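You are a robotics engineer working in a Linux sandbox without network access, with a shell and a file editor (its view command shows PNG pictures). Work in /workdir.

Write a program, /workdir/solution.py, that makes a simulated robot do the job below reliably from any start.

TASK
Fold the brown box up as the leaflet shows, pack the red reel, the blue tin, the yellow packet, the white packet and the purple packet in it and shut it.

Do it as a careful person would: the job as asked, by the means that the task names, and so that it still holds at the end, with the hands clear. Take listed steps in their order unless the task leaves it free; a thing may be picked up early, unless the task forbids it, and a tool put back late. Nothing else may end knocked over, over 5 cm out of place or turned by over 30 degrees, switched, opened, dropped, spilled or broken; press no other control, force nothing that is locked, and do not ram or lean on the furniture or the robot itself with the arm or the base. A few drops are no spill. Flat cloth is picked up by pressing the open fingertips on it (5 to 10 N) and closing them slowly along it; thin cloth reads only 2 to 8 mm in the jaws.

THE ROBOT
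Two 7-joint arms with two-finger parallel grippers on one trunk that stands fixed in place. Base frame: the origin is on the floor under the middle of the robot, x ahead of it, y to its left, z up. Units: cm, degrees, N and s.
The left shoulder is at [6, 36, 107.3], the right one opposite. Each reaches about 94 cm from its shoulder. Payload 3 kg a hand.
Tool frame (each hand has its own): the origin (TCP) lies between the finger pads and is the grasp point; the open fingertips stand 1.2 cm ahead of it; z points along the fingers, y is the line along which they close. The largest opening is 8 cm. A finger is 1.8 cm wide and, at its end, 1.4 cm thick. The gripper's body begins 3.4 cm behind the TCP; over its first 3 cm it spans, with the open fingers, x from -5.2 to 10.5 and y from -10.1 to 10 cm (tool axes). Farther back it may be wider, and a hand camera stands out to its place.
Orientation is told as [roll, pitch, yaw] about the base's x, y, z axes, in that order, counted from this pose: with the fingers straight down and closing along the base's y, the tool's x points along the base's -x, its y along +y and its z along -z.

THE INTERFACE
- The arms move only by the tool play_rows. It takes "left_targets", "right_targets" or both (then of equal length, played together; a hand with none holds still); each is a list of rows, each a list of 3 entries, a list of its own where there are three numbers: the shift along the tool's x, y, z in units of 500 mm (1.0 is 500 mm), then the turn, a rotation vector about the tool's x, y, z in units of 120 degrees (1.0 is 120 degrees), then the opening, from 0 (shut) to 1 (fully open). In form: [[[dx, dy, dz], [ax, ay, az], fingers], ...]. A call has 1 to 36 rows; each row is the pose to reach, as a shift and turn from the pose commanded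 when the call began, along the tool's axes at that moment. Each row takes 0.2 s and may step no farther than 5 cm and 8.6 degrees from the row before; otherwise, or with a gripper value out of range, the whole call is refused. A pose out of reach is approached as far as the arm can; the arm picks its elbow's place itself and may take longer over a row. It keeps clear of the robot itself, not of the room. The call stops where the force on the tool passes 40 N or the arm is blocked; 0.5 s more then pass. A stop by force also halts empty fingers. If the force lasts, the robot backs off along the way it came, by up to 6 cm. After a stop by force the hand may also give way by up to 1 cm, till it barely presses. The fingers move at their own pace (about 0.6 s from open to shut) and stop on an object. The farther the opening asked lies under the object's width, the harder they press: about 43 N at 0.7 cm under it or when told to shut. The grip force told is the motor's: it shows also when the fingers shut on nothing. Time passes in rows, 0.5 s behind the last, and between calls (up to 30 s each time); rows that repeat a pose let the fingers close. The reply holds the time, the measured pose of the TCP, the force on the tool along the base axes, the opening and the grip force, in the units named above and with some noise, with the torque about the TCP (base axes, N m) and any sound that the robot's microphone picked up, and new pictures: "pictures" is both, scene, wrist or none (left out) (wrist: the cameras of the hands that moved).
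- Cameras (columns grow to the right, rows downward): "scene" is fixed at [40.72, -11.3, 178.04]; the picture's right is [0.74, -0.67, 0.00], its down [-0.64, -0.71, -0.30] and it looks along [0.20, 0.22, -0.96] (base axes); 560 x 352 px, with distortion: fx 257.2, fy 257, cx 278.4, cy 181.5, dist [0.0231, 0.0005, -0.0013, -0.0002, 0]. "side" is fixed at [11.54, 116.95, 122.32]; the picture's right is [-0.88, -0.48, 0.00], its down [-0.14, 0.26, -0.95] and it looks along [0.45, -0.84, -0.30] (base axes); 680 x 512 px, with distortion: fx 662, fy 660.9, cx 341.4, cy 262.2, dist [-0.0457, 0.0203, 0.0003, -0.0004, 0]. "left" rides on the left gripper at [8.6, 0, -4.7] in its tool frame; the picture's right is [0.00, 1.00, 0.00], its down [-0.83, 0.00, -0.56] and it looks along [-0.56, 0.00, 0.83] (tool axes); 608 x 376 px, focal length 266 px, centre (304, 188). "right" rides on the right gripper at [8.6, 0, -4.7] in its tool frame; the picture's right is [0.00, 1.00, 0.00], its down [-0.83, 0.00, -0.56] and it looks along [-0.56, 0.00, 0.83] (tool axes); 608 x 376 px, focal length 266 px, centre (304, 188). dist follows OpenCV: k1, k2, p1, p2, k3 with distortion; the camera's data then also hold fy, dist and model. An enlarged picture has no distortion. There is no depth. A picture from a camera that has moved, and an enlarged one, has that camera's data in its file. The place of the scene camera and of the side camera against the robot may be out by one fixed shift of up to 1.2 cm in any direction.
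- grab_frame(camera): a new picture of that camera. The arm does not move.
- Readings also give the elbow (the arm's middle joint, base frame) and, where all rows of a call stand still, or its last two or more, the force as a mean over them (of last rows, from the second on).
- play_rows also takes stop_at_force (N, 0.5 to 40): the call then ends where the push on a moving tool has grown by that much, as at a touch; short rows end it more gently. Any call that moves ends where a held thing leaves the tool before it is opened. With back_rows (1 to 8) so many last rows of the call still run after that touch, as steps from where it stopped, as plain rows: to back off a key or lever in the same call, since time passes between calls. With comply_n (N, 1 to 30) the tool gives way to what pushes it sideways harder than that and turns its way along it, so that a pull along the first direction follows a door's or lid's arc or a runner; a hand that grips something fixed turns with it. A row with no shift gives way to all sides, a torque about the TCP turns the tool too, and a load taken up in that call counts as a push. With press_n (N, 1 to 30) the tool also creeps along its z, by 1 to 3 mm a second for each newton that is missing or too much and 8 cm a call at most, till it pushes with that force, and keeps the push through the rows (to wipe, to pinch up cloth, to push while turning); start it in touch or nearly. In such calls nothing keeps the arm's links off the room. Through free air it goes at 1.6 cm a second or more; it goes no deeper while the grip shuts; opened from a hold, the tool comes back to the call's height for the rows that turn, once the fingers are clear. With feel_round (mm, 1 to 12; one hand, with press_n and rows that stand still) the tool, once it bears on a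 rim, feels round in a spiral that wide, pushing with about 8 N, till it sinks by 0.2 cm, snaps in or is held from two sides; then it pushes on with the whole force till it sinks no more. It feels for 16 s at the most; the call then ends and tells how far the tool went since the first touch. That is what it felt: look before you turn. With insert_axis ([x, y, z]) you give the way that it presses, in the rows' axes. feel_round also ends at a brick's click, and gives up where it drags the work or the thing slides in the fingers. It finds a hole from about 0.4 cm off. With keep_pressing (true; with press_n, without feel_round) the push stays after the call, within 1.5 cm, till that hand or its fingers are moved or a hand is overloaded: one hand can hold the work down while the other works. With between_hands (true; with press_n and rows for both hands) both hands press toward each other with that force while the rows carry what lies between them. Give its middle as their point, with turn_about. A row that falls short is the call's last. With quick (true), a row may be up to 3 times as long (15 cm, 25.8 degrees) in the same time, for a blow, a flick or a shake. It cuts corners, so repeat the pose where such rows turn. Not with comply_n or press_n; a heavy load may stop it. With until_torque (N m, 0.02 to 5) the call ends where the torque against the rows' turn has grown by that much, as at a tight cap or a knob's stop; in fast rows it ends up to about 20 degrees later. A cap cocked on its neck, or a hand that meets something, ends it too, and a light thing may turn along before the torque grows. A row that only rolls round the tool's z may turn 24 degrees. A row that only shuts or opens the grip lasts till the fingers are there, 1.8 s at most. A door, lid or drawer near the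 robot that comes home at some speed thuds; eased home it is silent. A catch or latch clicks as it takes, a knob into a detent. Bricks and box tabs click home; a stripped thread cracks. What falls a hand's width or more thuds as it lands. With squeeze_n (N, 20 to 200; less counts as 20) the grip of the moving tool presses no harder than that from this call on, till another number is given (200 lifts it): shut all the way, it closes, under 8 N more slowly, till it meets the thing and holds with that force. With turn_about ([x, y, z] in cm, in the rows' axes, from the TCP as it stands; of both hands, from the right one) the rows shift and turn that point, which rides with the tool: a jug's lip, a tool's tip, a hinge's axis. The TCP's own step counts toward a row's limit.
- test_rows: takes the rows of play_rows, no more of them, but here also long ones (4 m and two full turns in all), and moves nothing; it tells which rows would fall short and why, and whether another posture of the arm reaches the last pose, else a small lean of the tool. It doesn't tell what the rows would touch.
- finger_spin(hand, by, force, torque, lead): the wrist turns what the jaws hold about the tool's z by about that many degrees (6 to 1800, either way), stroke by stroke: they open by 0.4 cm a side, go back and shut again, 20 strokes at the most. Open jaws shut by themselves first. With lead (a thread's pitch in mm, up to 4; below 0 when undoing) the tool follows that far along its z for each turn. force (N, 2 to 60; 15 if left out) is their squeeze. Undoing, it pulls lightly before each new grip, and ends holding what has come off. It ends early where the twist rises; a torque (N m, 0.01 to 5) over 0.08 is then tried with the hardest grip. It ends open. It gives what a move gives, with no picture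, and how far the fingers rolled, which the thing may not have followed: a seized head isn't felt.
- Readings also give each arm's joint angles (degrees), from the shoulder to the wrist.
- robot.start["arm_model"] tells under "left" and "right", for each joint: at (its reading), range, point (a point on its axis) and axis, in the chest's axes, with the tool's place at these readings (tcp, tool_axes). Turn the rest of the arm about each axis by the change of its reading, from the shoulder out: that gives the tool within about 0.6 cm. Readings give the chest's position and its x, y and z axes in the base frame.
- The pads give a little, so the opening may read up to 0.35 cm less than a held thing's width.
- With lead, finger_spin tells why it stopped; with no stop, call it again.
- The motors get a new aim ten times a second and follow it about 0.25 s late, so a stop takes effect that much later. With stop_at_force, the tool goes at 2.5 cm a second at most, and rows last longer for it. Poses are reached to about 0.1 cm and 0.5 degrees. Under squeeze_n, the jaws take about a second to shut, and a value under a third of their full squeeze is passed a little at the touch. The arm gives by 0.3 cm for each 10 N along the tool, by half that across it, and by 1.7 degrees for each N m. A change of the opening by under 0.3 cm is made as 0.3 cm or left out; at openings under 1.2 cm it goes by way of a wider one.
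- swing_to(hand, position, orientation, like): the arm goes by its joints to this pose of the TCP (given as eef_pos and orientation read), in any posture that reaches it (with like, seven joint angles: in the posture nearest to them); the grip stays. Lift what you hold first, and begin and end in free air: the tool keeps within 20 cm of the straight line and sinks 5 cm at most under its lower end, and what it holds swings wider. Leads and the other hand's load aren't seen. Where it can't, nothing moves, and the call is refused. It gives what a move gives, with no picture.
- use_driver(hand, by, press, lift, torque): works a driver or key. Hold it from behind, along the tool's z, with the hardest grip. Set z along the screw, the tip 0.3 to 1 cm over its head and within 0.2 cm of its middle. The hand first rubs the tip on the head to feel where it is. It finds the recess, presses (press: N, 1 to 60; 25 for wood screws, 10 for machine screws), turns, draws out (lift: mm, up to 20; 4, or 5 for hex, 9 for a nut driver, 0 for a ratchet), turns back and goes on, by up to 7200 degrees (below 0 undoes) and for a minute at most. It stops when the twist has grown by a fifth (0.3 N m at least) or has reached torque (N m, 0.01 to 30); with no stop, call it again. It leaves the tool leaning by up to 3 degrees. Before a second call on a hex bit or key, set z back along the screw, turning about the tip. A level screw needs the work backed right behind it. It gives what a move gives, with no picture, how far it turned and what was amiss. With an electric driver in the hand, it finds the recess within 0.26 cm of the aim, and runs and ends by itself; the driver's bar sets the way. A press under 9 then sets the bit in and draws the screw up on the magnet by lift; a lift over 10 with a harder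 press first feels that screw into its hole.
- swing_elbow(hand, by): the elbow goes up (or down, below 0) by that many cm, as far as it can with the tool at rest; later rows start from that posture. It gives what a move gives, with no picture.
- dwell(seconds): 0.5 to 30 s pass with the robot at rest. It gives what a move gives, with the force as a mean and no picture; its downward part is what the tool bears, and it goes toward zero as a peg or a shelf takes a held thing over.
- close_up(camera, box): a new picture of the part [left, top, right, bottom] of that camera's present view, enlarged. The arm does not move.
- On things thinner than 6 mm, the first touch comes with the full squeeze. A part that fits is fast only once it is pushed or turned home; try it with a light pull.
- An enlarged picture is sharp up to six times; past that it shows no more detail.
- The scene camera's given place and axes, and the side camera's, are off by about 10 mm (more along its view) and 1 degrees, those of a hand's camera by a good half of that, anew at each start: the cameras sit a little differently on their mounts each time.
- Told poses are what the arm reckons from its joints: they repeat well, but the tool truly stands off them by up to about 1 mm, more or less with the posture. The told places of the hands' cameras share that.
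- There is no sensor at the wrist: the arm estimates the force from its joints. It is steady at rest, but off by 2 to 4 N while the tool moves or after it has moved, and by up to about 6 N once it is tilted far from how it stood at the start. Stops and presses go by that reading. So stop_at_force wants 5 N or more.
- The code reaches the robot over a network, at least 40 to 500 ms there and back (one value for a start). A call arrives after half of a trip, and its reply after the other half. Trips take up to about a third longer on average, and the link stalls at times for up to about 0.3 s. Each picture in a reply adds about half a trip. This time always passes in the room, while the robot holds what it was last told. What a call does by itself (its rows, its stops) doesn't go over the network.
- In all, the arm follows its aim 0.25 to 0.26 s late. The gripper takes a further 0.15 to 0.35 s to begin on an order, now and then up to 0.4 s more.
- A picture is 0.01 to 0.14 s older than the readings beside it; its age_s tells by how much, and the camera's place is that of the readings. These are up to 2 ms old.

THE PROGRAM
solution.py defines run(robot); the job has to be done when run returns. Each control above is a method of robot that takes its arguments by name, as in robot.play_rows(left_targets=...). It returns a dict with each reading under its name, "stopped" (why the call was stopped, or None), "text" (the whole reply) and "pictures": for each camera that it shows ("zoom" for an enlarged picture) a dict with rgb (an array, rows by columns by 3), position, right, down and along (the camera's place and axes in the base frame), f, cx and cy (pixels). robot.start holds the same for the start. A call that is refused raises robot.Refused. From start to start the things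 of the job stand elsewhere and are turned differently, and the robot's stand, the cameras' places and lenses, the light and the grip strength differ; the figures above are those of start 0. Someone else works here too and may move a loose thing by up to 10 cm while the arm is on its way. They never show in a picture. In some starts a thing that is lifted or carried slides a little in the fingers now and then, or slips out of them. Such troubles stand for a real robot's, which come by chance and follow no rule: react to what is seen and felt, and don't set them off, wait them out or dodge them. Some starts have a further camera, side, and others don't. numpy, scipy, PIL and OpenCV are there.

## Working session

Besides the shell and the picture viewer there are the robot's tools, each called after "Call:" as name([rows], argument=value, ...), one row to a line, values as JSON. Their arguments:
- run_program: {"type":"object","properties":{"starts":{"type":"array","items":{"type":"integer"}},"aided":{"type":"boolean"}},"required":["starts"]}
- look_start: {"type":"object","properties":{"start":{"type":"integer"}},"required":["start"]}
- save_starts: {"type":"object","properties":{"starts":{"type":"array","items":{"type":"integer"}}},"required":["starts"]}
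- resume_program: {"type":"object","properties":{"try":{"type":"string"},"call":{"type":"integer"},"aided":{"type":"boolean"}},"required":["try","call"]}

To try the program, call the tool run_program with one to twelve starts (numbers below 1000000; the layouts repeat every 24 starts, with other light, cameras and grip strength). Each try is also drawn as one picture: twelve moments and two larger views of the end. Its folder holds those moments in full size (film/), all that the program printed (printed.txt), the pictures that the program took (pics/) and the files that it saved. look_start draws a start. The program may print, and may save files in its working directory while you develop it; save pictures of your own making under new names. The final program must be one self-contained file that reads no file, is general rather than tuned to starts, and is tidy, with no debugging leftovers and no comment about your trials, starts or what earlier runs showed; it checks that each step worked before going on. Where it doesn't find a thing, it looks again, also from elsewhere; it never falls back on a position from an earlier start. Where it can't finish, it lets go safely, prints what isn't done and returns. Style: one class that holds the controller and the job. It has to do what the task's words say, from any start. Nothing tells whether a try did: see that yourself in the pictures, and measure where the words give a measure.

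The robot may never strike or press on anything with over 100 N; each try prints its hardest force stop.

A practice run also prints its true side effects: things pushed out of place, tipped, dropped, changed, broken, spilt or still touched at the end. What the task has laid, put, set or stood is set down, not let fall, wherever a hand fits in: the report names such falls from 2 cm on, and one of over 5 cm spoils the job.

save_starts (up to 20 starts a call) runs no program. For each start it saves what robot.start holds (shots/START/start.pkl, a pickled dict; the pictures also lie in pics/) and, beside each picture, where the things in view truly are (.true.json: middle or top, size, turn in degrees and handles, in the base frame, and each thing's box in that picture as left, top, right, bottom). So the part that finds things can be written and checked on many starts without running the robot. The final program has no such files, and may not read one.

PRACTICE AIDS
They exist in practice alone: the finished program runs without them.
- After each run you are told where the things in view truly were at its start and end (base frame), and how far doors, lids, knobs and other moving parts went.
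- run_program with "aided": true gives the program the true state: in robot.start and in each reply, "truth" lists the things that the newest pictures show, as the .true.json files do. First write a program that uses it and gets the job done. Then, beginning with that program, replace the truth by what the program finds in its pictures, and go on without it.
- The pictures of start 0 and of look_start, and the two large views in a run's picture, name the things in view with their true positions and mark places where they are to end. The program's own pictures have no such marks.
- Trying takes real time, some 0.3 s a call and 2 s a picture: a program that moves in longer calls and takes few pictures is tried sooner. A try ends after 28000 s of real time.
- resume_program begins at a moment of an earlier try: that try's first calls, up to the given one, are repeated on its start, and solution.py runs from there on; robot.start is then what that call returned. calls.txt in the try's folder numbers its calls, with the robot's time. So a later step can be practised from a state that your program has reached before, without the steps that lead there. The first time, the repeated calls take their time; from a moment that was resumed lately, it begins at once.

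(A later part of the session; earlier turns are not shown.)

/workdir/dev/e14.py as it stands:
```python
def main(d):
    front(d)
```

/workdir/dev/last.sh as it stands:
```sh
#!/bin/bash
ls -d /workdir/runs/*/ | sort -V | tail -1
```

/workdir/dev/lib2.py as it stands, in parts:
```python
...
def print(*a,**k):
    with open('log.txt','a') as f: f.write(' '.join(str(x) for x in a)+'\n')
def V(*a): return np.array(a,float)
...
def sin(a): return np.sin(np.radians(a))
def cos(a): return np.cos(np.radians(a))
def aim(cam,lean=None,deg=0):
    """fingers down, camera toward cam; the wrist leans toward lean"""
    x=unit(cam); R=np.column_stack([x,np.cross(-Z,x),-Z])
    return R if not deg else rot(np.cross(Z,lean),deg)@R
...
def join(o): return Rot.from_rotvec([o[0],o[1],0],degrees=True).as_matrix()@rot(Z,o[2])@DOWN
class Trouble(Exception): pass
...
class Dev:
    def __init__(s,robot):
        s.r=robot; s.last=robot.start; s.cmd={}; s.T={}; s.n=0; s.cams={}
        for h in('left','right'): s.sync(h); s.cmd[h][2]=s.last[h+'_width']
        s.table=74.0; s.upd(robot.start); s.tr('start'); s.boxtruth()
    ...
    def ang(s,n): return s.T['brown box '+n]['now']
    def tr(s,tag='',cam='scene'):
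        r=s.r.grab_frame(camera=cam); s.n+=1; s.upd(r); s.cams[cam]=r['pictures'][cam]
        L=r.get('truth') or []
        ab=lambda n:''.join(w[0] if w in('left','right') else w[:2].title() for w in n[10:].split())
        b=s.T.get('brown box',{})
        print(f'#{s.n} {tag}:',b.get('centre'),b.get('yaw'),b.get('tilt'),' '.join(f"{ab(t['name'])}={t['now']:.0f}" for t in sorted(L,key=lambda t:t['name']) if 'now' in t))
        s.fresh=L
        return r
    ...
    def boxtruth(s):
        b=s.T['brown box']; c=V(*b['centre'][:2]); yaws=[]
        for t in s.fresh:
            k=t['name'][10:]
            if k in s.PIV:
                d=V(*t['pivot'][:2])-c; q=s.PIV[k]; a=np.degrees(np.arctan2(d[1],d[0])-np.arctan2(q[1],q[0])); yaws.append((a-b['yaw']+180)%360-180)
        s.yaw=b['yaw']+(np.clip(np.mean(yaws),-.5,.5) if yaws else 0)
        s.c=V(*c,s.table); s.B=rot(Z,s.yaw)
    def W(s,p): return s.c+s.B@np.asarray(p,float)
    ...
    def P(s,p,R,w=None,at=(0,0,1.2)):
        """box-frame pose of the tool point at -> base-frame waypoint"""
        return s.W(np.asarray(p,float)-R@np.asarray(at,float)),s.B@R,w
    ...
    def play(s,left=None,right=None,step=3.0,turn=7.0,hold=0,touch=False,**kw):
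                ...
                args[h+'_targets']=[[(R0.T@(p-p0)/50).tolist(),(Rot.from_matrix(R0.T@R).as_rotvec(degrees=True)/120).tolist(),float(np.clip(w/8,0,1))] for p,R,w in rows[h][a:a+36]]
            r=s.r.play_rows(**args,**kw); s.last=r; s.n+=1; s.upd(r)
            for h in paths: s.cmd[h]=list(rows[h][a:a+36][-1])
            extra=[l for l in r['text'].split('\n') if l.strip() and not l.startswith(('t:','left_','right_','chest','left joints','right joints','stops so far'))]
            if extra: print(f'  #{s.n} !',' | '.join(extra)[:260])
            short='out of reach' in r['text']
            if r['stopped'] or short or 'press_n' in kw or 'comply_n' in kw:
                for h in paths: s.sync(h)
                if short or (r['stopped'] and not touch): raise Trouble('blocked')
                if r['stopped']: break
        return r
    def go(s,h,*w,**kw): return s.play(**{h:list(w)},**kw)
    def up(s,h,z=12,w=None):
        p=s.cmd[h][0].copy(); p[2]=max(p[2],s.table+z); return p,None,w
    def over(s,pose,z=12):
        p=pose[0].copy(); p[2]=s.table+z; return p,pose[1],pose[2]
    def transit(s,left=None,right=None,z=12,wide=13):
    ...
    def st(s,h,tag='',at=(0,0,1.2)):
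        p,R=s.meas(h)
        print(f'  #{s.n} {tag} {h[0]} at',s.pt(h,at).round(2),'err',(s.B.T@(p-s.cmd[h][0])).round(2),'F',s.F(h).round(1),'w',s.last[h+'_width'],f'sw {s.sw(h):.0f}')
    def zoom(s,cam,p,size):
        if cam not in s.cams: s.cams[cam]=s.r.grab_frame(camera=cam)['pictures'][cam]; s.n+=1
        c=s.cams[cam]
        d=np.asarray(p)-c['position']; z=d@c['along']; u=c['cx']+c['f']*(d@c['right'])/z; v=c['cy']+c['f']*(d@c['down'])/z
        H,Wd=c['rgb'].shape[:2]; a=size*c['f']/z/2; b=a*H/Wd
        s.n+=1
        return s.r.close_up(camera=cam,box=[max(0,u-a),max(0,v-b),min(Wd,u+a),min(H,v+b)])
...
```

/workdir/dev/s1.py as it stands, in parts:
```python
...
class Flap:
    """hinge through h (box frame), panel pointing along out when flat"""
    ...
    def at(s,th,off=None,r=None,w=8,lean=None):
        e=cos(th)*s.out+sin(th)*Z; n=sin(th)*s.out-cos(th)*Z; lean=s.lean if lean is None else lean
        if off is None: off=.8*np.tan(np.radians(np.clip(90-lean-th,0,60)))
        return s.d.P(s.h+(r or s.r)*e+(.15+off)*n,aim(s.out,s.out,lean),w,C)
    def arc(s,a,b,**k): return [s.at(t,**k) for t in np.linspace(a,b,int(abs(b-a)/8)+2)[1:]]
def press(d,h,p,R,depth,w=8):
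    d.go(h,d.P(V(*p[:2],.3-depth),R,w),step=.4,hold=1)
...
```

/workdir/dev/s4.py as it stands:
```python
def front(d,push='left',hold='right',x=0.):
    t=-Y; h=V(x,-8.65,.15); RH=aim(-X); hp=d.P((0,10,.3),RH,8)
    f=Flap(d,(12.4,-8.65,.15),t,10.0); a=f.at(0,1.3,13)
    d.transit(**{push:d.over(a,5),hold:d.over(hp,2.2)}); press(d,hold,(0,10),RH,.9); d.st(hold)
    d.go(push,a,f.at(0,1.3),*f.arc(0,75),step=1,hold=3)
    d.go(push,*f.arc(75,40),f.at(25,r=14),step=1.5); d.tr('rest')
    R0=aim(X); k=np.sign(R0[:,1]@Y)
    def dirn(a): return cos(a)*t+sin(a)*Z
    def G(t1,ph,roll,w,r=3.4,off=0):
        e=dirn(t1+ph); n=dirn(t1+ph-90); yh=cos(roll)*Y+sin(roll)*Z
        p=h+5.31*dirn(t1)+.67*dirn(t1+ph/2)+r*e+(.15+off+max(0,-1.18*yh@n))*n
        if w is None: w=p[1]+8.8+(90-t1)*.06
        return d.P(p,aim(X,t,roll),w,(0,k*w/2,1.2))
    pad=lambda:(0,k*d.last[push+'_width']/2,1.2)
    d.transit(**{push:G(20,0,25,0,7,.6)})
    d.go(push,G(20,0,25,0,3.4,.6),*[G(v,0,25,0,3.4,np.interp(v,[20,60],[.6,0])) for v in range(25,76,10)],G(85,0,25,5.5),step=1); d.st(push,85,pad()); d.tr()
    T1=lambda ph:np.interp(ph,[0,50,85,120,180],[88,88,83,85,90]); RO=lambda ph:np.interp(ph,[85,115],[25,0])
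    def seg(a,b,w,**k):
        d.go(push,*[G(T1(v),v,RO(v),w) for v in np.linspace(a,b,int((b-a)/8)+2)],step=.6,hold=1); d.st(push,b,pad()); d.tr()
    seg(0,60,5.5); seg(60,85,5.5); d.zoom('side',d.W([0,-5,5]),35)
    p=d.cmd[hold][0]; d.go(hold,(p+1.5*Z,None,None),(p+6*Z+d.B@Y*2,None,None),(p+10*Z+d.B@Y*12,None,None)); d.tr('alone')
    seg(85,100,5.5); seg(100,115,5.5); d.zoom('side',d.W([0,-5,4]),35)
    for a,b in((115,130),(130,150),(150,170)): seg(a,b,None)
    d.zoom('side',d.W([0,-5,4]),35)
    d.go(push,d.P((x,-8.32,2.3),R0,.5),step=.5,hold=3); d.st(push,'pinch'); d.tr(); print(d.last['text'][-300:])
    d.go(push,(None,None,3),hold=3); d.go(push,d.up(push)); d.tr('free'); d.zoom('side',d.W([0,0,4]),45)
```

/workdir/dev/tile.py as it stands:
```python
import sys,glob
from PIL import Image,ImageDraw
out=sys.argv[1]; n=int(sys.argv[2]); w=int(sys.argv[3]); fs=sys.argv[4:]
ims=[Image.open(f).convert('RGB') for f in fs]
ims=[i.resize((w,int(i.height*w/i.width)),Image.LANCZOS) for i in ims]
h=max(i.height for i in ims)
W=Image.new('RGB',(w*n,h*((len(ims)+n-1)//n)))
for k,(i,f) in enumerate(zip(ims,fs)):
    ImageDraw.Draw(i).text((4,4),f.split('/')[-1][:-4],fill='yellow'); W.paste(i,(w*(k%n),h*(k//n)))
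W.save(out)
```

Call:
resume_program(try="025_start18", call=126, aided=true)

```text
start 18: the program ran to its end; ended at 264 s after 28 calls; force stops 1, the hardest at 47 N; side effects: parcel inner is still touched; picture: runs/027_start18/film.png
truly, at the start (base frame, cm): brown box middle [62.7, -2.3, 74.1], turned 174.0 degrees; red reel middle [55.1, 31.9, 74.9], turned 101.0 degrees; brown box inside top [62.7, -2.5, 74.3], turned 174.0 degrees; blue tin middle [82.2, 17.5, 74.9], turned 138.0 degrees; yellow packet middle [85.5, 4.7, 74.9], turned -98.0 degrees; white packet middle [63.6, -46.1, 74.8], turned -78.0 degrees; purple packet middle [74.8, -43.0, 74.9], turned 38.0 degrees; brown box lid middle [60.4, -24.3, 74.1], turned to 0.0 degrees (shut 90.0, open 0.0); brown box inner wall middle [64.5, 14.8, 74.1], turned to -0.0 degrees (shut 90.0, open 0.0); brown box wall top middle [64.2, 11.9, 74.1], turned to -0.0 degrees (shut 90.0, open 0.0); brown box front wall middle [63.8, 9.0, 74.1], turned to -0.0 degrees (shut 90.0, open 0.0); brown box lid flap middle [59.3, -34.6, 74.1], turned to 0.0 degrees (shut 90.0, open 0.0); brown box right front ear middle [51.1, 10.2, 74.1], turned to -0.0 degrees (shut 90.0, open 0.0); brown box back wall middle [61.5, -13.6, 74.1], turned to -0.0 degrees (shut 90.0, open 0.0); brown box right lid wing middle [48.7, -23.5, 74.1], turned to 0.0 degrees (shut 90.0, open 0.0); brown box left lid wing middle [72.1, -25.9, 74.1], turned to 0.0 degrees (shut 90.0, open 0.0)
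truly, at the end (base frame, cm): brown box middle [51.2, 5.3, 74.1], turned -180.0 degrees; red reel middle [55.1, 31.9, 74.9], turned 101.0 degrees; brown box inside top [51.2, 5.2, 74.3], turned -180.0 degrees; blue tin middle [82.2, 17.5, 74.9], turned 138.0 degrees; yellow packet middle [85.5, 4.7, 74.9], turned -98.0 degrees; white packet middle [63.6, -46.1, 74.8], turned -78.0 degrees; purple packet middle [74.8, -43.0, 74.9], turned 38.0 degrees; brown box wall top middle [51.2, 13.5, 79.7], turned to 48.4 degrees (shut 90.0, open 0.0); brown box inner wall middle [51.2, 10.7, 80.0], turned to 36.2 degrees (shut 90.0, open 0.0); brown box front wall middle [51.2, 13.9, 76.8], turned to 92.1 degrees (shut 90.0, open 0.0); brown box right front ear middle [43.5, 12.9, 77.2], turned to 104.5 degrees (shut 90.0, open 0.0); brown box left front ear middle [58.9, 12.9, 77.2], turned to 105.1 degrees (shut 90.0, open 0.0); brown box lid middle [51.3, -16.8, 74.2], turned to -0.6 degrees (shut 90.0, open 0.0); brown box right side middle [40.7, 5.3, 76.8], turned to 81.7 degrees (shut 90.0, open 0.0); brown box left side middle [61.8, 5.4, 76.8], turned to 81.7 degrees (shut 90.0, open 0.0); brown box back wall middle [51.3, -6.0, 74.2], turned to 0.5 degrees (shut 90.0, open 0.0)
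truly, parts that move: brown box lid turns from 90 (shut) to 0 (open) degrees: 0 at the start, -0.6 to 0 on the way, -0.6 at the end; brown box inner wall turns from 90 (shut) to 0 (open) degrees: -0 at the start, -0 to 37.1 on the way, 36.2 at the end; brown box wall top turns from 90 (shut) to 0 (open) degrees: -0 at the start, -0 to 57.7 on the way, 48.4 at the end; brown box front wall turns from 90 (shut) to 0 (open) degrees: -0 at the start, -0 to 97 on the way, 92.1 at the end; brown box lid flap turns from 90 (shut) to 0 (open) degrees: 0 at the start, 0 to 0 on the way, 0 at the end; brown box right front ear turns from 90 (shut) to 0 (open) degrees: -0 at the start, -0 to 130.8 on the way, 104.5 at the end; brown box back wall turns from 90 (shut) to 0 (open) degrees: -0 at the start, -0 to 0.5 on the way, 0.5 at the end; brown box right lid wing turns from 90 (shut) to 0 (open) degrees: 0 at the start, 0 to 0 on the way, 0 at the end
```

```bash
cd /workdir && D=$(sh dev/last.sh); cat $D/log.txt; python3 dev/tile.py dev/t.png 2 560 $D/pics/*zoom.png
```

```text
#1 start: [50.8, 5.4, 74.1] -180.0 0 BaWa=0 FrWa=0 InWa=-0 lBaEa=84 lFrEa=85 lLiWi=1 Li=-0 rFrEa=84 WaTo=0
  #3 elbow left [ -36.3   -7.2   40.3  163.3   68.4   43.1 -146.2] -> [-105.   30.   96.  169.   15.   19. -111.] got [-105.0, 29.7, 96.6, 169.0, 15.0, 19.4, -110.4] sw 30 in 2.9s None
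  #5  r at [0.03 9.95 0.31] err [ 0.04 -0.05  0.91] F [ 5.7  5.7 22.6] w 7.8 sw 35
#8 rest: [50.9, 5.4, 74.1] -180.0 0 BaWa=-0 InWa=1 lBaEa=84 lSi=79 Li=0 rBaEa=83 rFrEa=84 rSi=78 WaTo=1
  #11 85 l at [ -0.04 -10.71   9.49] err [-0.04  0.02  0.09] F [-1.6 -0.4  3. ] w 5.47 sw 18
#12 : [50.9, 5.4, 74.1] -180.0 0 BaWa=-0 FrWa=83 InWa=4 lBaEa=84 lFrEa=88 Li=0 rBaEa=83 rFrEa=88 WaTo=5
  #13 60 l at [ 0.01 -5.99  8.45] err [0.01 0.04 0.23] F [ 1.2 -1.3  4.3] w 5.47 sw 20
#14 : [51.0, 5.4, 74.1] -180.0 0 BaWa=-0 FrWa=97 InWa=13 lBaEa=84 lFrEa=125 Li=0 rBaEa=83 rFrEa=131 WaTo=26
  #15 85 l at [-0.01 -5.44  7.3 ] err [-0.02  0.16  0.43] F [ 0.4 -0.   6.2] w 5.52 sw 21
#16 : [51.0, 5.4, 74.1] -180.0 0 BaWa=-0 FrWa=94 InWa=13 lBaEa=84 lFrEa=110 Li=0 rBaEa=83 rFrEa=109 WaTo=46
#20 alone: [51.0, 5.4, 74.1] -180.0 0 FrWa=94 InWa=13 lFrEa=111 lSi=75 Li=-0 LiFl=0 rFrEa=109 rSi=77 WaTo=48
  #21 100 l at [-0.1  -5.23  6.51] err [-0.11  0.11  0.61] F [ 2.3 -3.3 11.6] w 5.5 sw 10
#22 : [51.0, 5.4, 74.1] -180.0 0 FrWa=94 InWa=16 lFrEa=116 lSi=80 Li=-0 LiFl=0 rFrEa=115 rSi=80 WaTo=58
  #23 115 l at [-0.17 -5.19  6.18] err [-0.17  0.15  1.24] F [ 8.8 -4.8 28.1] w 5.45 sw 3
#24 : [51.0, 5.4, 74.1] -180.0 0 FrWa=94 InWa=37 lFrEa=116 lSi=80 Li=-0 LiFl=0 rFrEa=115 rSi=80 WaTo=46
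  #26 ! stopped in row 5 (left hand): the force on the tool passed its limit at 47 N (the readings are from after the stop); the commanded pose is now the measured one
TROUBLE blocked
  #26  l at [-0.4  -7.06  6.21] err [0. 0. 0.] F [-0.5  2.   6.9] w 3.34 sw 3
  #26  r at [-0.01 21.99  9.33] err [-0.01 -0.01 -0.07] F [-0.1 -0.1 -0.9] w 7.82 sw 30
#27 trouble: [51.2, 5.4, 74.1] -180.0 0 FrWa=92 InWa=36 lFrEa=105 lSi=82 Li=-1 LiFl=0 rFrEa=104 rSi=82 WaTo=48
```

View /workdir/dev/t.png

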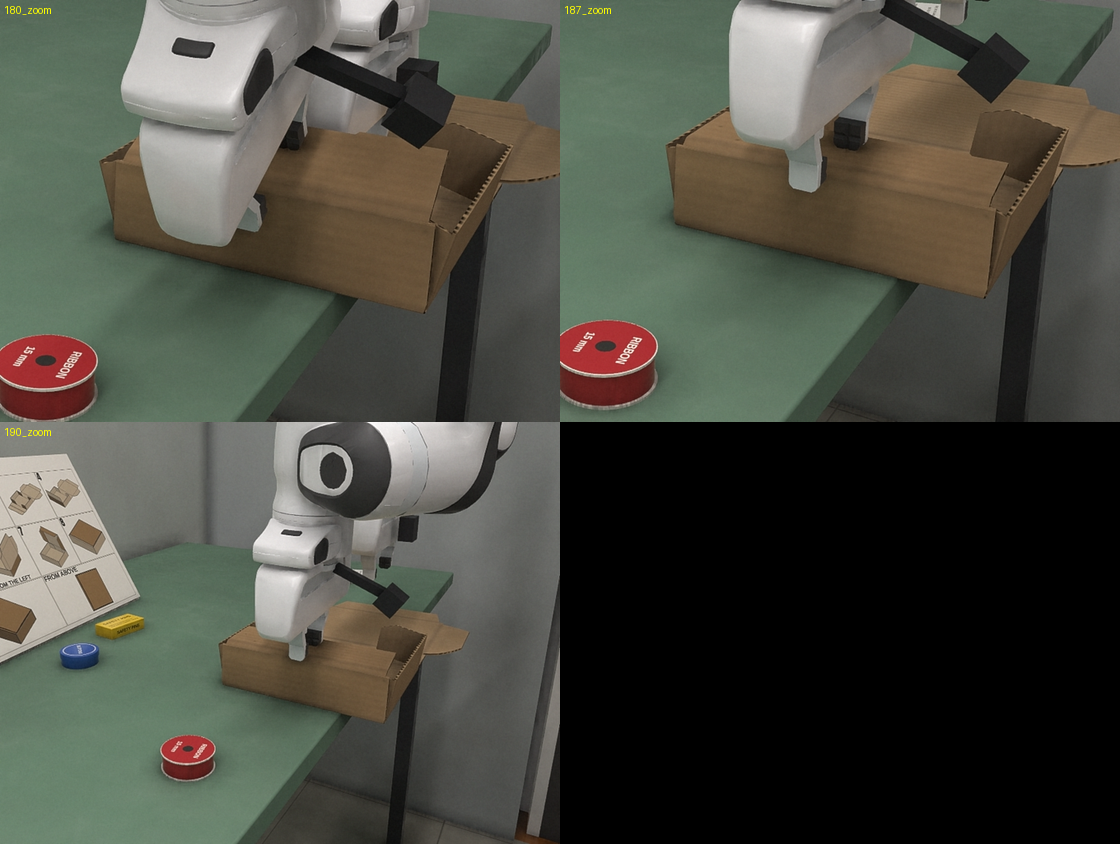

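```bash
cd /workdir && python3 - <<'E'
s=open('dev/s4.py').read()
s=s.replace("""    def G(t1,ph,roll,w,r=3.4,off=0):
        e=dirn(t1+ph); n=dirn(t1+ph-90); yh=cos(roll)*Y+sin(roll)*Z
        p=h+5.31*dirn(t1)+.67*dirn(t1+ph/2)+r*e+(.15+off+max(0,-1.18*yh@n))*n
""","""    def G(t1,ph,roll,w,r=4.5,off=0):
        e=dirn(t1+ph); n=dirn(t1+ph-90); yh=cos(roll)*Y+sin(roll)*Z
        p=h+5.31*dirn(t1)+.67*dirn(t1+np.clip(ph-13,ph/2,90))+r*e+(.15+off)*n-1.18*(yh if yh@n<0 else e)
""")
s=s.replace("G(20,0,25,0,7,.6)","G(20,0,25,0,8,.6)").replace("G(20,0,25,0,3.4,.6),*[G(v,0,25,0,3.4,","G(20,0,25,0,4.5,.6),*[G(v,0,25,0,4.5,")
s=s.replace("np.interp(ph,[0,50,85,120,180],[88,88,83,85,90])","np.interp(ph,[0,35,80,110,140,180],[90,92,79,79,85,90])").replace("np.interp(ph,[85,115],[25,0])","np.interp(ph,[95,125],[25,0])")
s=s.replace("seg(0,60,5.5); seg(60,85,5.5);","seg(0,40,5.5); seg(40,65,5.5); seg(65,95,5.5);").replace("seg(85,100,5.5); seg(100,115,5.5);","seg(95,110,5.5); seg(110,125,5.5);").replace("((115,130),(130,150),(150,170))","((125,140),(140,155),(155,170))")
open('dev/s4.py','w').write(s)
E
cat dev/lib2.py dev/s1.py dev/s2.py dev/s3.py dev/s4.py dev/e14.py > solution.py
```

```text
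(no output)
```

Call:
resume_program(try="025_start18", call=126, aided=true)

```text
start 18: the program ran to its end; ended at 266 s after 30 calls; force stops 1, the hardest at 48 N; side effects: parcel inner is still touched; picture: runs/028_start18/film.png
truly, at the start (base frame, cm): brown box middle [62.7, -2.3, 74.1], turned 174.0 degrees; red reel middle [55.1, 31.9, 74.9], turned 101.0 degrees; brown box inside top [62.7, -2.5, 74.3], turned 174.0 degrees; blue tin middle [82.2, 17.5, 74.9], turned 138.0 degrees; yellow packet middle [85.5, 4.7, 74.9], turned -98.0 degrees; white packet middle [63.6, -46.1, 74.8], turned -78.0 degrees; purple packet middle [74.8, -43.0, 74.9], turned 38.0 degrees; brown box lid middle [60.4, -24.3, 74.1], turned to 0.0 degrees (shut 90.0, open 0.0); brown box inner wall middle [64.5, 14.8, 74.1], turned to -0.0 degrees (shut 90.0, open 0.0); brown box wall top middle [64.2, 11.9, 74.1], turned to -0.0 degrees (shut 90.0, open 0.0); brown box front wall middle [63.8, 9.0, 74.1], turned to -0.0 degrees (shut 90.0, open 0.0); brown box lid flap middle [59.3, -34.6, 74.1], turned to 0.0 degrees (shut 90.0, open 0.0); brown box right front ear middle [51.1, 10.2, 74.1], turned to -0.0 degrees (shut 90.0, open 0.0); brown box back wall middle [61.5, -13.6, 74.1], turned to -0.0 degrees (shut 90.0, open 0.0); brown box right lid wing middle [48.7, -23.5, 74.1], turned to 0.0 degrees (shut 90.0, open 0.0); brown box left lid wing middle [72.1, -25.9, 74.1], turned to 0.0 degrees (shut 90.0, open 0.0)
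truly, at the end (base frame, cm): brown box middle [51.2, 5.5, 74.1], turned -180.0 degrees; red reel middle [55.1, 31.9, 74.9], turned 101.0 degrees; brown box inside top [51.2, 5.3, 74.3], turned -180.0 degrees; blue tin middle [82.2, 17.5, 74.9], turned 138.0 degrees; yellow packet middle [85.5, 4.7, 74.9], turned -98.0 degrees; white packet middle [63.6, -46.1, 74.8], turned -78.0 degrees; purple packet middle [74.8, -43.0, 74.9], turned 38.0 degrees; brown box wall top middle [51.1, 13.8, 79.6], turned to 64.3 degrees (shut 90.0, open 0.0); brown box inner wall middle [51.1, 10.9, 79.4], turned to 31.7 degrees (shut 90.0, open 0.0); brown box front wall middle [51.1, 14.1, 76.8], turned to 90.7 degrees (shut 90.0, open 0.0); brown box right front ear middle [43.8, 13.4, 76.9], turned to 96.2 degrees (shut 90.0, open 0.0); brown box left front ear middle [58.6, 13.4, 77.0], turned to 99.8 degrees (shut 90.0, open 0.0); brown box lid middle [51.3, -16.6, 74.2], turned to -0.5 degrees (shut 90.0, open 0.0); brown box right side middle [40.9, 5.4, 76.8], turned to 87.3 degrees (shut 90.0, open 0.0); brown box left side middle [61.5, 5.6, 76.8], turned to 85.6 degrees (shut 90.0, open 0.0); brown box lid flap middle [51.4, -27.0, 74.2], turned to 0.0 degrees (shut 90.0, open 0.0)
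truly, parts that move: brown box lid turns from 90 (shut) to 0 (open) degrees: 0 at the start, -0.5 to 0 on the way, -0.5 at the end; brown box inner wall turns from 90 (shut) to 0 (open) degrees: -0 at the start, -0 to 31.7 on the way, 31.7 at the end; brown box wall top turns from 90 (shut) to 0 (open) degrees: -0 at the start, -0 to 69.2 on the way, 64.3 at the end; brown box front wall turns from 90 (shut) to 0 (open) degrees: -0 at the start, -0 to 94.8 on the way, 90.7 at the end; brown box lid flap turns from 90 (shut) to 0 (open) degrees: 0 at the start, 0 to 0 on the way, 0 at the end; brown box right front ear turns from 90 (shut) to 0 (open) degrees: -0 at the start, -0 to 114.3 on the way, 96.2 at the end; brown box back wall turns from 90 (shut) to 0 (open) degrees: -0 at the start, -0 to -0 on the way, -0 at the end; brown box right lid wing turns from 90 (shut) to 0 (open) degrees: 0 at the start, 0 to 0 on the way, 0 at the end
```

```bash
cd /workdir && D=$(sh dev/last.sh); tail -n +5 $D/log.txt; python3 dev/tile.py dev/t.png 2 560 $D/pics/*zoom.png
```

```text
  #11 85 l at [ -0.02 -10.79  10.11] err [-0.02  0.    0.05] F [-2.3 -0.4  2.2] w 5.47 sw 17
#12 : [50.8, 5.4, 74.1] -180.0 0 BaWa=-0 FrWa=82 InWa=4 lBaEa=84 lFrEa=88 Li=0 rBaEa=83 rFrEa=88 WaTo=5
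  #13 40 l at [ 0.03 -6.59  9.22] err [ 0.02 -0.03  0.15] F [ 0.4 -1.8  3.4] w 5.47 sw 19
#14 : [50.8, 5.4, 74.1] -180.0 0 BaWa=-0 FrWa=95 InWa=13 lBaEa=84 lFrEa=116 Li=0 rBaEa=83 rFrEa=114 WaTo=20
  #15 65 l at [-0.02 -5.98  8.13] err [-0.03  0.12  0.23] F [-0.9 -0.3  4.2] w 5.52 sw 20
#16 : [50.8, 5.4, 74.1] -180.0 0 BaWa=-0 FrWa=94 InWa=13 lBaEa=84 lFrEa=106 Li=0 rBaEa=83 rFrEa=107 WaTo=35
  #17 95 l at [-0.04 -5.61  6.54] err [-0.05  0.1   0.43] F [-0.3  2.5 11.3] w 5.57 sw 21
#18 : [50.8, 5.4, 74.1] -180.0 0 BaWa=-0 FrWa=93 InWa=14 lBaEa=84 lFrEa=109 Li=0 rBaEa=83 rFrEa=108 WaTo=58
#22 alone: [50.8, 5.5, 74.1] -180.0 0 FrWa=92 InWa=13 lFrEa=109 lSi=81 Li=-0 LiFl=0 rFrEa=109 rSi=82 WaTo=61
  #23 110 l at [-0.05 -5.58  5.73] err [-0.06  0.11  0.55] F [ 3.6 -0.5 13.8] w 5.52 sw 10
#24 : [50.8, 5.5, 74.1] -180.0 0 FrWa=91 InWa=22 lFrEa=110 lSi=86 Li=-0 LiFl=0 rFrEa=109 rSi=86 WaTo=69
  #25 125 l at [-0.1  -5.56  5.55] err [-0.11  0.13  1.34] F [ 8.1 -4.5 31.5] w 5.45 sw 2
#26 : [50.8, 5.4, 74.1] -180.0 0 FrWa=91 InWa=30 lFrEa=110 lSi=87 Li=-0 LiFl=0 rFrEa=109 rSi=87 WaTo=66
  #28 ! stopped in row 5 (left hand): the force on the tool passed its limit at 48 N (the readings are from after the stop); the commanded pose is now the measured one
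TROUBLE blocked
  #28  l at [-0.47 -7.29  5.58] err [0. 0. 0.] F [0.  0.6 6.9] w 3.36 sw 3
  #28  r at [ 0.02 22.01  9.36] err [ 0.03  0.01 -0.04] F [ 0.4 -0.3 -1.5] w 7.82 sw 30
#29 trouble: [51.2, 5.5, 74.1] -180.0 0 FrWa=91 InWa=32 lFrEa=100 lSi=86 Li=-0 LiFl=0 rFrEa=96 rSi=87 WaTo=64
```

View /workdir/dev/t.png

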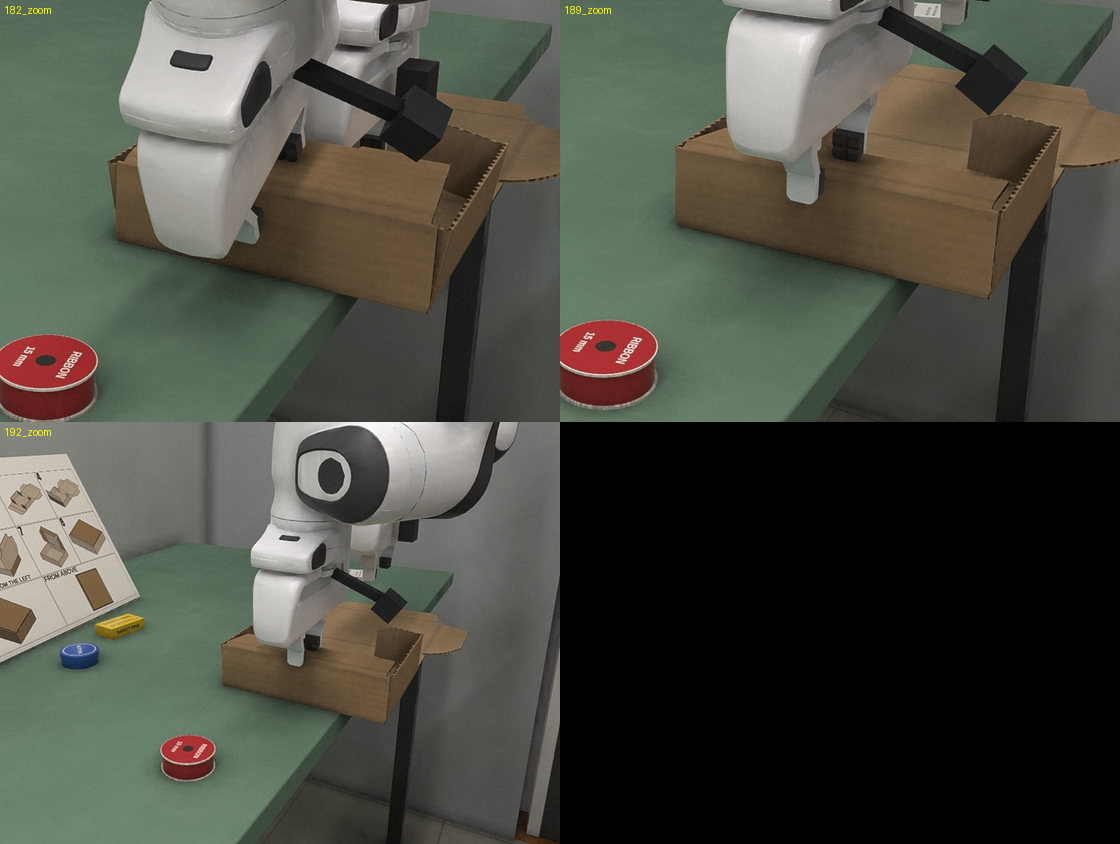

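```bash
cd /workdir && python3 - <<'E'
s=open('dev/s4.py').read()
a=s.index("    seg(0,40,5.5)"); b=s.index("    for a,b in((125,140)")
s=s[:a]+"""    def to(t1,ph,roll=25,w=5.5,r=4.5,**k): d.go(push,G(t1,ph,roll,w,r),step=.5,hold=2); d.st(push,(t1,ph),pad()); d.tr()
    d.go(push,*[G(92,v,25,5.5) for v in range(0,91,10)],step=.7); to(91,100)
    d.r.dwell(seconds=4); d.n+=1; d.tr()
    to(86,85); to(80,75); to(72,65); d.zoom('side',d.W([0,-5,5]),35)
    to(72,80); to(72,95); to(75,110); d.zoom('side',d.W([0,-5,5]),35)
    p=d.cmd[hold][0]; d.go(hold,(p+1.5*Z,None,None),(p+6*Z+d.B@Y*2,None,None),(p+10*Z+d.B@Y*12,None,None)); d.tr('alone')
    to(80,118,12); to(82,125,0); d.zoom('side',d.W([0,-5,4]),35)
"""+s[b:]
open('dev/s4.py','w').write(s)
E
cat dev/lib2.py dev/s1.py dev/s2.py dev/s3.py dev/s4.py dev/e14.py > solution.py
```

```text
(no output)
```

Call:
resume_program(try="025_start18", call=126, aided=true)

```text
start 18: the program ran to its end; ended at 284 s after 46 calls; force stops 0; side effects: parcel front is still touched; parcel inner is still touched; picture: runs/029_start18/film.png
truly, at the start (base frame, cm): brown box middle [62.7, -2.3, 74.1], turned 174.0 degrees; red reel middle [55.1, 31.9, 74.9], turned 101.0 degrees; brown box inside top [62.7, -2.5, 74.3], turned 174.0 degrees; blue tin middle [82.2, 17.5, 74.9], turned 138.0 degrees; yellow packet middle [85.5, 4.7, 74.9], turned -98.0 degrees; white packet middle [63.6, -46.1, 74.8], turned -78.0 degrees; purple packet middle [74.8, -43.0, 74.9], turned 38.0 degrees; brown box lid middle [60.4, -24.3, 74.1], turned to 0.0 degrees (shut 90.0, open 0.0); brown box inner wall middle [64.5, 14.8, 74.1], turned to -0.0 degrees (shut 90.0, open 0.0); brown box wall top middle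 [64.2, 11.9, 74.1], turned to -0.0 degrees (shut 90.0, open 0.0); brown box front wall middle [63.8, 9.0, 74.1], turned to -0.0 degrees (shut 90.0, open 0.0); brown box lid flap middle [59.3, -34.6, 74.1], turned to 0.0 degrees (shut 90.0, open 0.0); brown box right front ear middle [51.1, 10.2, 74.1], turned to -0.0 degrees (shut 90.0, open 0.0); brown box back wall middle [61.5, -13.6, 74.1], turned to -0.0 degrees (shut 90.0, open 0.0); brown box right lid wing middle [48.7, -23.5, 74.1], turned to 0.0 degrees (shut 90.0, open 0.0); brown box left lid wing middle [72.1, -25.9, 74.1], turned to 0.0 degrees (shut 90.0, open 0.0)
truly, at the end (base frame, cm): brown box middle [51.0, 5.6, 74.2], turned -180.0 degrees; red reel middle [55.1, 31.9, 74.9], turned 101.0 degrees; brown box inside top [51.0, 5.4, 74.3], turned -180.0 degrees; blue tin middle [82.2, 17.5, 74.9], turned 138.0 degrees; yellow packet middle [85.5, 4.7, 74.9], turned -98.0 degrees; white packet middle [63.6, -46.1, 74.8], turned -78.0 degrees; purple packet middle [74.8, -43.0, 74.9], turned 38.0 degrees; brown box inner wall middle [51.0, 12.6, 77.6], turned to 106.1 degrees (shut 90.0, open 0.0); brown box front wall middle [51.0, 14.3, 76.8], turned to 89.9 degrees (shut 90.0, open 0.0); brown box wall top middle [51.0, 14.0, 79.7], turned to 46.1 degrees (shut 90.0, open 0.0); brown box right front ear middle [43.6, 13.9, 77.0], turned to 90.7 degrees (shut 90.0, open 0.0); brown box left front ear middle [58.4, 13.9, 77.0], turned to 90.7 degrees (shut 90.0, open 0.0); brown box lid middle [51.1, -16.5, 74.2], turned to -0.7 degrees (shut 90.0, open 0.0); brown box right side middle [40.7, 5.6, 76.8], turned to 86.4 degrees (shut 90.0, open 0.0); brown box left side middle [61.3, 5.6, 76.8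], turned to 86.4 degrees (shut 90.0, open 0.0); brown box lid flap middle [51.1, -26.9, 74.2], turned to 0.0 degrees (shut 90.0, open 0.0)
truly, parts that move: brown box lid turns from 90 (shut) to 0 (open) degrees: 0 at the start, -0.7 to 0 on the way, -0.7 at the end; brown box inner wall turns from 90 (shut) to 0 (open) degrees: -0 at the start, -0 to 107.1 on the way, 106.1 at the end; brown box wall top turns from 90 (shut) to 0 (open) degrees: -0 at the start, -0 to 50.2 on the way, 46.1 at the end; brown box front wall turns from 90 (shut) to 0 (open) degrees: -0 at the start, -0 to 95.4 on the way, 89.9 at the end; brown box lid flap turns from 90 (shut) to 0 (open) degrees: 0 at the start, 0 to 0 on the way, 0 at the end; brown box right front ear turns from 90 (shut) to 0 (open) degrees: -0 at the start, -0 to 122.3 on the way, 90.7 at the end; brown box back wall turns from 90 (shut) to 0 (open) degrees: -0 at the start, -0 to -0 on the way, -0 at the end; brown box right lid wing turns from 90 (shut) to 0 (open) degrees: 0 at the start, 0 to 0 on the way, 0 at the end
```

```bash
cd /workdir && D=$(sh dev/last.sh); tail -n +7 $D/log.txt | sed 's/\[5[0-9.]*, [0-9.]*, 74.[0-9]\] -180.0 0//; s/ [lr]BaEa=[0-9]*//g; s/ Li[A-Za-z]*=-*[0-9]*//g; s/ BaWa=-*0//'; python3 dev/tile.py dev/t.png 3 420 $D/pics/*zoom.png
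```

```text
  #13 hands 1.0 apart in row 17 of 18
  #14 hands 1.0 apart in row 0 of 4
  #14 (91, 100) l at [-0.01 -4.62  6.31] err [-0.02 -0.07  1.19] F [ 9.  -5.3 31. ] w 5.62 sw 23
#15 :  FrWa=95 InWa=40 lFrEa=118 rFrEa=121 WaTo=40
#17 :  FrWa=94 InWa=43 lFrEa=119 rFrEa=122 WaTo=43
  #18 hands 1.3 apart in row 0 of 5
  #18 (86, 85) l at [-0.03 -5.06  6.51] err [-0.02  0.08  0.13] F [-0.4  0.1  1.6] w 5.5 sw 21
#19 :  FrWa=91 InWa=37 lFrEa=101 rFrEa=102 WaTo=44
  #20 (80, 75) l at [-0.   -6.15  7.48] err [ 0.01 -0.05  0.13] F [-1.3  2.4  3.6] w 5.5 sw 20
#21 :  FrWa=84 InWa=33 lFrEa=88 rFrEa=88 WaTo=39
  #22 (72, 65) l at [ 0.01 -7.89  8.52] err [ 0.02 -0.08  0.08] F [-0.3  0.5  1.5] w 5.47 sw 19
#23 :  FrWa=76 InWa=29 lFrEa=86 rFrEa=86 WaTo=33
  #26 (72, 80) l at [-0.   -6.97  7.49] err [ 0.01 -0.02  0.09] F [-2.6 -1.1  4.6] w 5.5 sw 20
#27 :  FrWa=77 InWa=35 lFrEa=87 rFrEa=87 WaTo=41
  #28 (72, 95) l at [-0.01 -6.49  6.61] err [-0.   -0.01  0.2 ] F [-0.5  0.1  5.9] w 5.52 sw 21
#29 :  FrWa=77 InWa=41 lFrEa=87 rFrEa=87 WaTo=50
  #30 (75, 110) l at [ 0.01 -5.83  5.88] err [0.01 0.19 0.5 ] F [ 1.   3.4 16. ] w 5.59 sw 22
#31 :  FrWa=84 InWa=60 lFrEa=95 rFrEa=95 WaTo=41
  #33 hands 1.3 apart in row 0 of 10
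#34 alone:  FrWa=84 InWa=63 lFrEa=94 lSi=83 rFrEa=94 rSi=83 WaTo=41
  #35 (80, 118) l at [-0.02 -5.68  4.78] err [-0.03  0.03  0.15] F [-0.7  3.   5.1] w 5.5 sw 9
#36 :  FrWa=88 InWa=67 lFrEa=91 lSi=84 rFrEa=91 rSi=84 WaTo=49
  #37 (82, 125) l at [-0.01 -5.65  4.35] err [-0.02  0.04  0.19] F [1.6 1.  6.5] w 5.5 sw 2
#38 :  FrWa=90 InWa=75 lFrEa=93 lSi=84 rFrEa=93 rSi=84 WaTo=48
  #40 140 l at [-0.08 -6.01  3.73] err [-0.08 -0.04  0.46] F [-0.2 -1.8 10.7] w 3.14 sw 2
#41 :  FrWa=91 InWa=88 lFrEa=93 lSi=85 rFrEa=93 rSi=85 WaTo=46
  #42 155 l at [-0.14 -6.65  3.13] err [-0.14  0.02  0.49] F [-0.8 -1.   5.5] w 2.21 sw 2
#43 :  FrWa=90 InWa=107 lFrEa=91 lSi=86 rFrEa=91 rSi=86 WaTo=47
  #44 ! stopped in row 1 (left hand): the held thing left the tool; the commanded pose is now the measured one
TROUBLE blocked
  #44  l at [-0.04 -7.81  2.8 ] err [0. 0. 0.] F [ 0.5 -0.3  2.6] w 2.47 sw 2
  #44  r at [-0.01 22.    9.35] err [-0.01  0.   -0.05] F [ 0.8 -0.8 -0.6] w 7.82 sw 30
#45 trouble:  FrWa=90 InWa=106 lFrEa=91 lSi=86 rFrEa=91 rSi=86 WaTo=46
```

```bash
cd /workdir && D=$(sh dev/last.sh); echo $D; tail -8 $D/calls.txt; cat dev/s4.py
```

```text
/workdir/runs/029_start18/
165 278.4 s close_up
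166 280.1 s play_rows
167 280.2 s grab_frame
168 282.1 s play_rows
169 282.2 s grab_frame
170 283.4 s play_rows
171 283.5 s grab_frame
172 283.6 s close_up
def front(d,push='left',hold='right',x=0.):
    t=-Y; h=V(x,-8.65,.15); RH=aim(-X); hp=d.P((0,10,.3),RH,8)
    f=Flap(d,(12.4,-8.65,.15),t,10.0); a=f.at(0,1.3,13)
    d.transit(**{push:d.over(a,5),hold:d.over(hp,2.2)}); press(d,hold,(0,10),RH,.9); d.st(hold)
    d.go(push,a,f.at(0,1.3),*f.arc(0,75),step=1,hold=3)
    d.go(push,*f.arc(75,40),f.at(25,r=14),step=1.5); d.tr('rest')
    R0=aim(X); k=np.sign(R0[:,1]@Y)
    def dirn(a): return cos(a)*t+sin(a)*Z
    def G(t1,ph,roll,w,r=4.5,off=0):
        e=dirn(t1+ph); n=dirn(t1+ph-90); yh=cos(roll)*Y+sin(roll)*Z
        p=h+5.31*dirn(t1)+.67*dirn(t1+np.clip(ph-13,ph/2,90))+r*e+(.15+off)*n-1.18*(yh if yh@n<0 else e)
        if w is None: w=p[1]+8.8+(90-t1)*.06
        return d.P(p,aim(X,t,roll),w,(0,k*w/2,1.2))
    pad=lambda:(0,k*d.last[push+'_width']/2,1.2)
    d.transit(**{push:G(20,0,25,0,8,.6)})
    d.go(push,G(20,0,25,0,4.5,.6),*[G(v,0,25,0,4.5,np.interp(v,[20,60],[.6,0])) for v in range(25,76,10)],G(85,0,25,5.5),step=1); d.st(push,85,pad()); d.tr()
    T1=lambda ph:np.interp(ph,[0,35,80,110,140,180],[90,92,79,79,85,90]); RO=lambda ph:np.interp(ph,[95,125],[25,0])
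    def seg(a,b,w,**k):
        d.go(push,*[G(T1(v),v,RO(v),w) for v in np.linspace(a,b,int((b-a)/8)+2)],step=.6,hold=1); d.st(push,b,pad()); d.tr()
    def to(t1,ph,roll=25,w=5.5,r=4.5,**k): d.go(push,G(t1,ph,roll,w,r),step=.5,hold=2); d.st(push,(t1,ph),pad()); d.tr()
    d.go(push,*[G(92,v,25,5.5) for v in range(0,91,10)],step=.7); to(91,100)
    d.r.dwell(seconds=4); d.n+=1; d.tr()
    to(86,85); to(80,75); to(72,65); d.zoom('side',d.W([0,-5,5]),35)
    to(72,80); to(72,95); to(75,110); d.zoom('side',d.W([0,-5,5]),35)
    p=d.cmd[hold][0]; d.go(hold,(p+1.5*Z,None,None),(p+6*Z+d.B@Y*2,None,None),(p+10*Z+d.B@Y*12,None,None)); d.tr('alone')
    to(80,118,12); to(82,125,0); d.zoom('side',d.W([0,-5,4]),35)
    for a,b in((125,140),(140,155),(155,170)): seg(a,b,None)
    d.zoom('side',d.W([0,-5,4]),35)
    d.go(push,d.P((x,-8.32,2.3),R0,.5),step=.5,hold=3); d.st(push,'pinch'); d.tr(); print(d.last['text'][-300:])
    d.go(push,(None,None,3),hold=3); d.go(push,d.up(push)); d.tr('free'); d.zoom('side',d.W([0,0,4]),45)
```

View /workdir/dev/t.png

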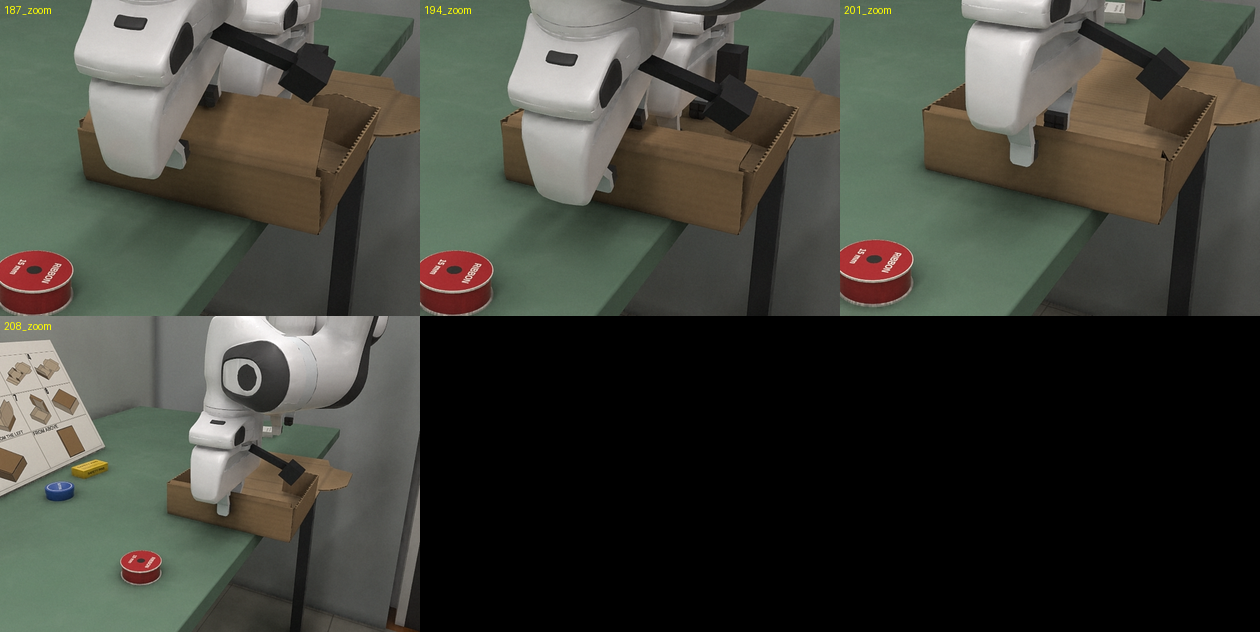

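```bash
cd /workdir
python3 - <<'E'
s=open('/workdir/dev/lib2.py').read()
s=s.replace("""                if short or (r['stopped'] and not touch): raise Trouble('blocked')
""","""                if r['stopped'] and 'held thing' in r['text'] and not short:
                    for h in paths: s.cmd[h][2]=s.last[h+'_width']
                    return s.play(**{h:[rows[h][-1]] for h in paths},step=step,turn=turn,hold=hold,**kw)
                if short or (r['stopped'] and not touch): raise Trouble('blocked')
""")
s=s.replace("""' '.join(f"{ab(t['name'])}={t['now']:.0f}" for t in sorted(L,key=lambda t:t['name']) if 'now' in t))""","""' '.join(f"{ab(t['name'])}={t['now']:.0f}" for t in sorted(L,key=lambda t:t['name']) if 'now' in t and abs(t['now']-s.seen.get(t['name'],0))>.9))
        s.seen.update({t['name']:t['now'] for t in L if 'now' in t and abs(t['now']-s.seen.get(t['name'],0))>.9})""").replace("s.cams={}","s.cams={}; s.seen={}")
open('/workdir/dev/lib2.py','w').write(s)
E
cat > dev/s5.py <<'E'
def crease(d,push,hold,sx,hx,y,wide,top,w,hl,name):
    """sx=-1: far flap (see-saw), +1: near flap (overhang)"""
    out=sx*X; RH=aim(-out); f=Flap(d,(hx*sx,y,.15),out,wide-.8); hp=V(hl,y,.3)
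    if sx<0:
        t0=np.degrees(np.arcsin(1.6/(wide-.8))); b=f.at(t0,w=w); a=(b[0]+d.B@out*2.5,b[1],w)
        sp=V(hx+wide-1.8,y,.3)
        d.transit(**{push:d.over(a,4),hold:d.over(d.P(sp,RH,w),2.2)})
        d.play(**{hold:[d.P(sp-1.45*Z,RH,w)],push:[a]},step=.5,hold=1); d.tr('seesaw')
        d.go(push,b,step=.6,hold=1); d.zoom('side',d.W([0,y,4]),50)
        d.go(hold,d.P(sp+1.0*Z,RH,w),d.P(hp+2.2*Z,RH,w),step=1.2); d.tr('rest on finger')
    else:
        t0=0; a=f.at(0,1.4,wide+1.7,w); b=f.at(0,1.4,w=w)
        d.transit(**{push:d.over(a,4),hold:d.over(d.P(hp,RH,w),2.2)})
    press(d,hold,hp,RH,.9,w); d.st(hold); d.tr('held')
    d.go(push,*([a] if sx>0 else []),b,*f.arc(t0,top,w=w),step=.7,hold=1); d.st(push,top,C); d.st(hold); d.tr()
    d.r.dwell(seconds=4); d.n+=1
    e=top*.5-8
    d.go(push,*f.arc(top,e,w=w),step=1.2)
    d.play(**{push:[f.at(e,r=wide+2,w=w),d.over(f.at(e,r=wide+2,w=w))],hold:[d.over(d.P(hp,RH,w),2.2),d.over(d.P(hp,RH,w))]}); d.tr('off'); d.boxtruth()
def flap(d,push,hold,top):
    f=Flap(d,(7.3,30.25,.15),Y,3.75); a=f.at(0,1.4,6.3,0); RH=aim(-Y); hp=V(-1,23.5,.3)
    d.transit(**{push:d.over(a,4),hold:d.over(d.P(hp,RH,8),2.2)})
    press(d,hold,hp,RH,.9); d.st(hold)
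    d.go(push,a,f.at(0,1.4,w=0),*f.arc(0,top,w=0),step=.7,hold=1); d.st(push,top,C); d.st(hold); d.tr()
    d.r.dwell(seconds=4); d.n+=1; e=top*.5-8
    d.go(push,*f.arc(top,e,w=0),step=1.2)
    d.play(**{push:[f.at(e,r=6.5,w=0),d.over(f.at(e,r=6.5,w=0))],hold:[d.over(d.P(hp,RH,8),2.2),d.over(d.P(hp,RH,8))]}); d.tr('off'); d.boxtruth()
    d.zoom('side',d.W([0,12,4]),55)
E
cat > dev/e15.py <<'E'
def main(d):
    R0=aim(X); push='left'
    d.go(push,d.P((0,-8.1,2.4),R0,1.5),step=.4,hold=2); d.st(push); d.tr()
    d.go(push,d.P((0,-8.32,2.3),R0,1.5),step=.4); d.go(push,(None,None,0),hold=5); d.st(push,'pinch'); d.tr(); print(d.last['text'][-200:])
    d.go(push,(None,None,3),hold=4); d.go(push,d.up(push)); d.tr('free'); d.zoom('side',d.W([0,0,4]),40); d.boxtruth()
    if d.ang('wall top')+d.ang('inner wall')<165: raise Trouble('not latched')
    crease(d,'right','left',-1,9.7,23.8,4.5,115,4,-1,'left lid wing')
    crease(d,'left','right',1,9.7,23.8,4.5,115,4,0,'right lid wing')
    flap(d,'right','left',125)
E
cat dev/lib2.py dev/s1.py dev/s5.py dev/e15.py > solution.py
```

```text
(no output)
```

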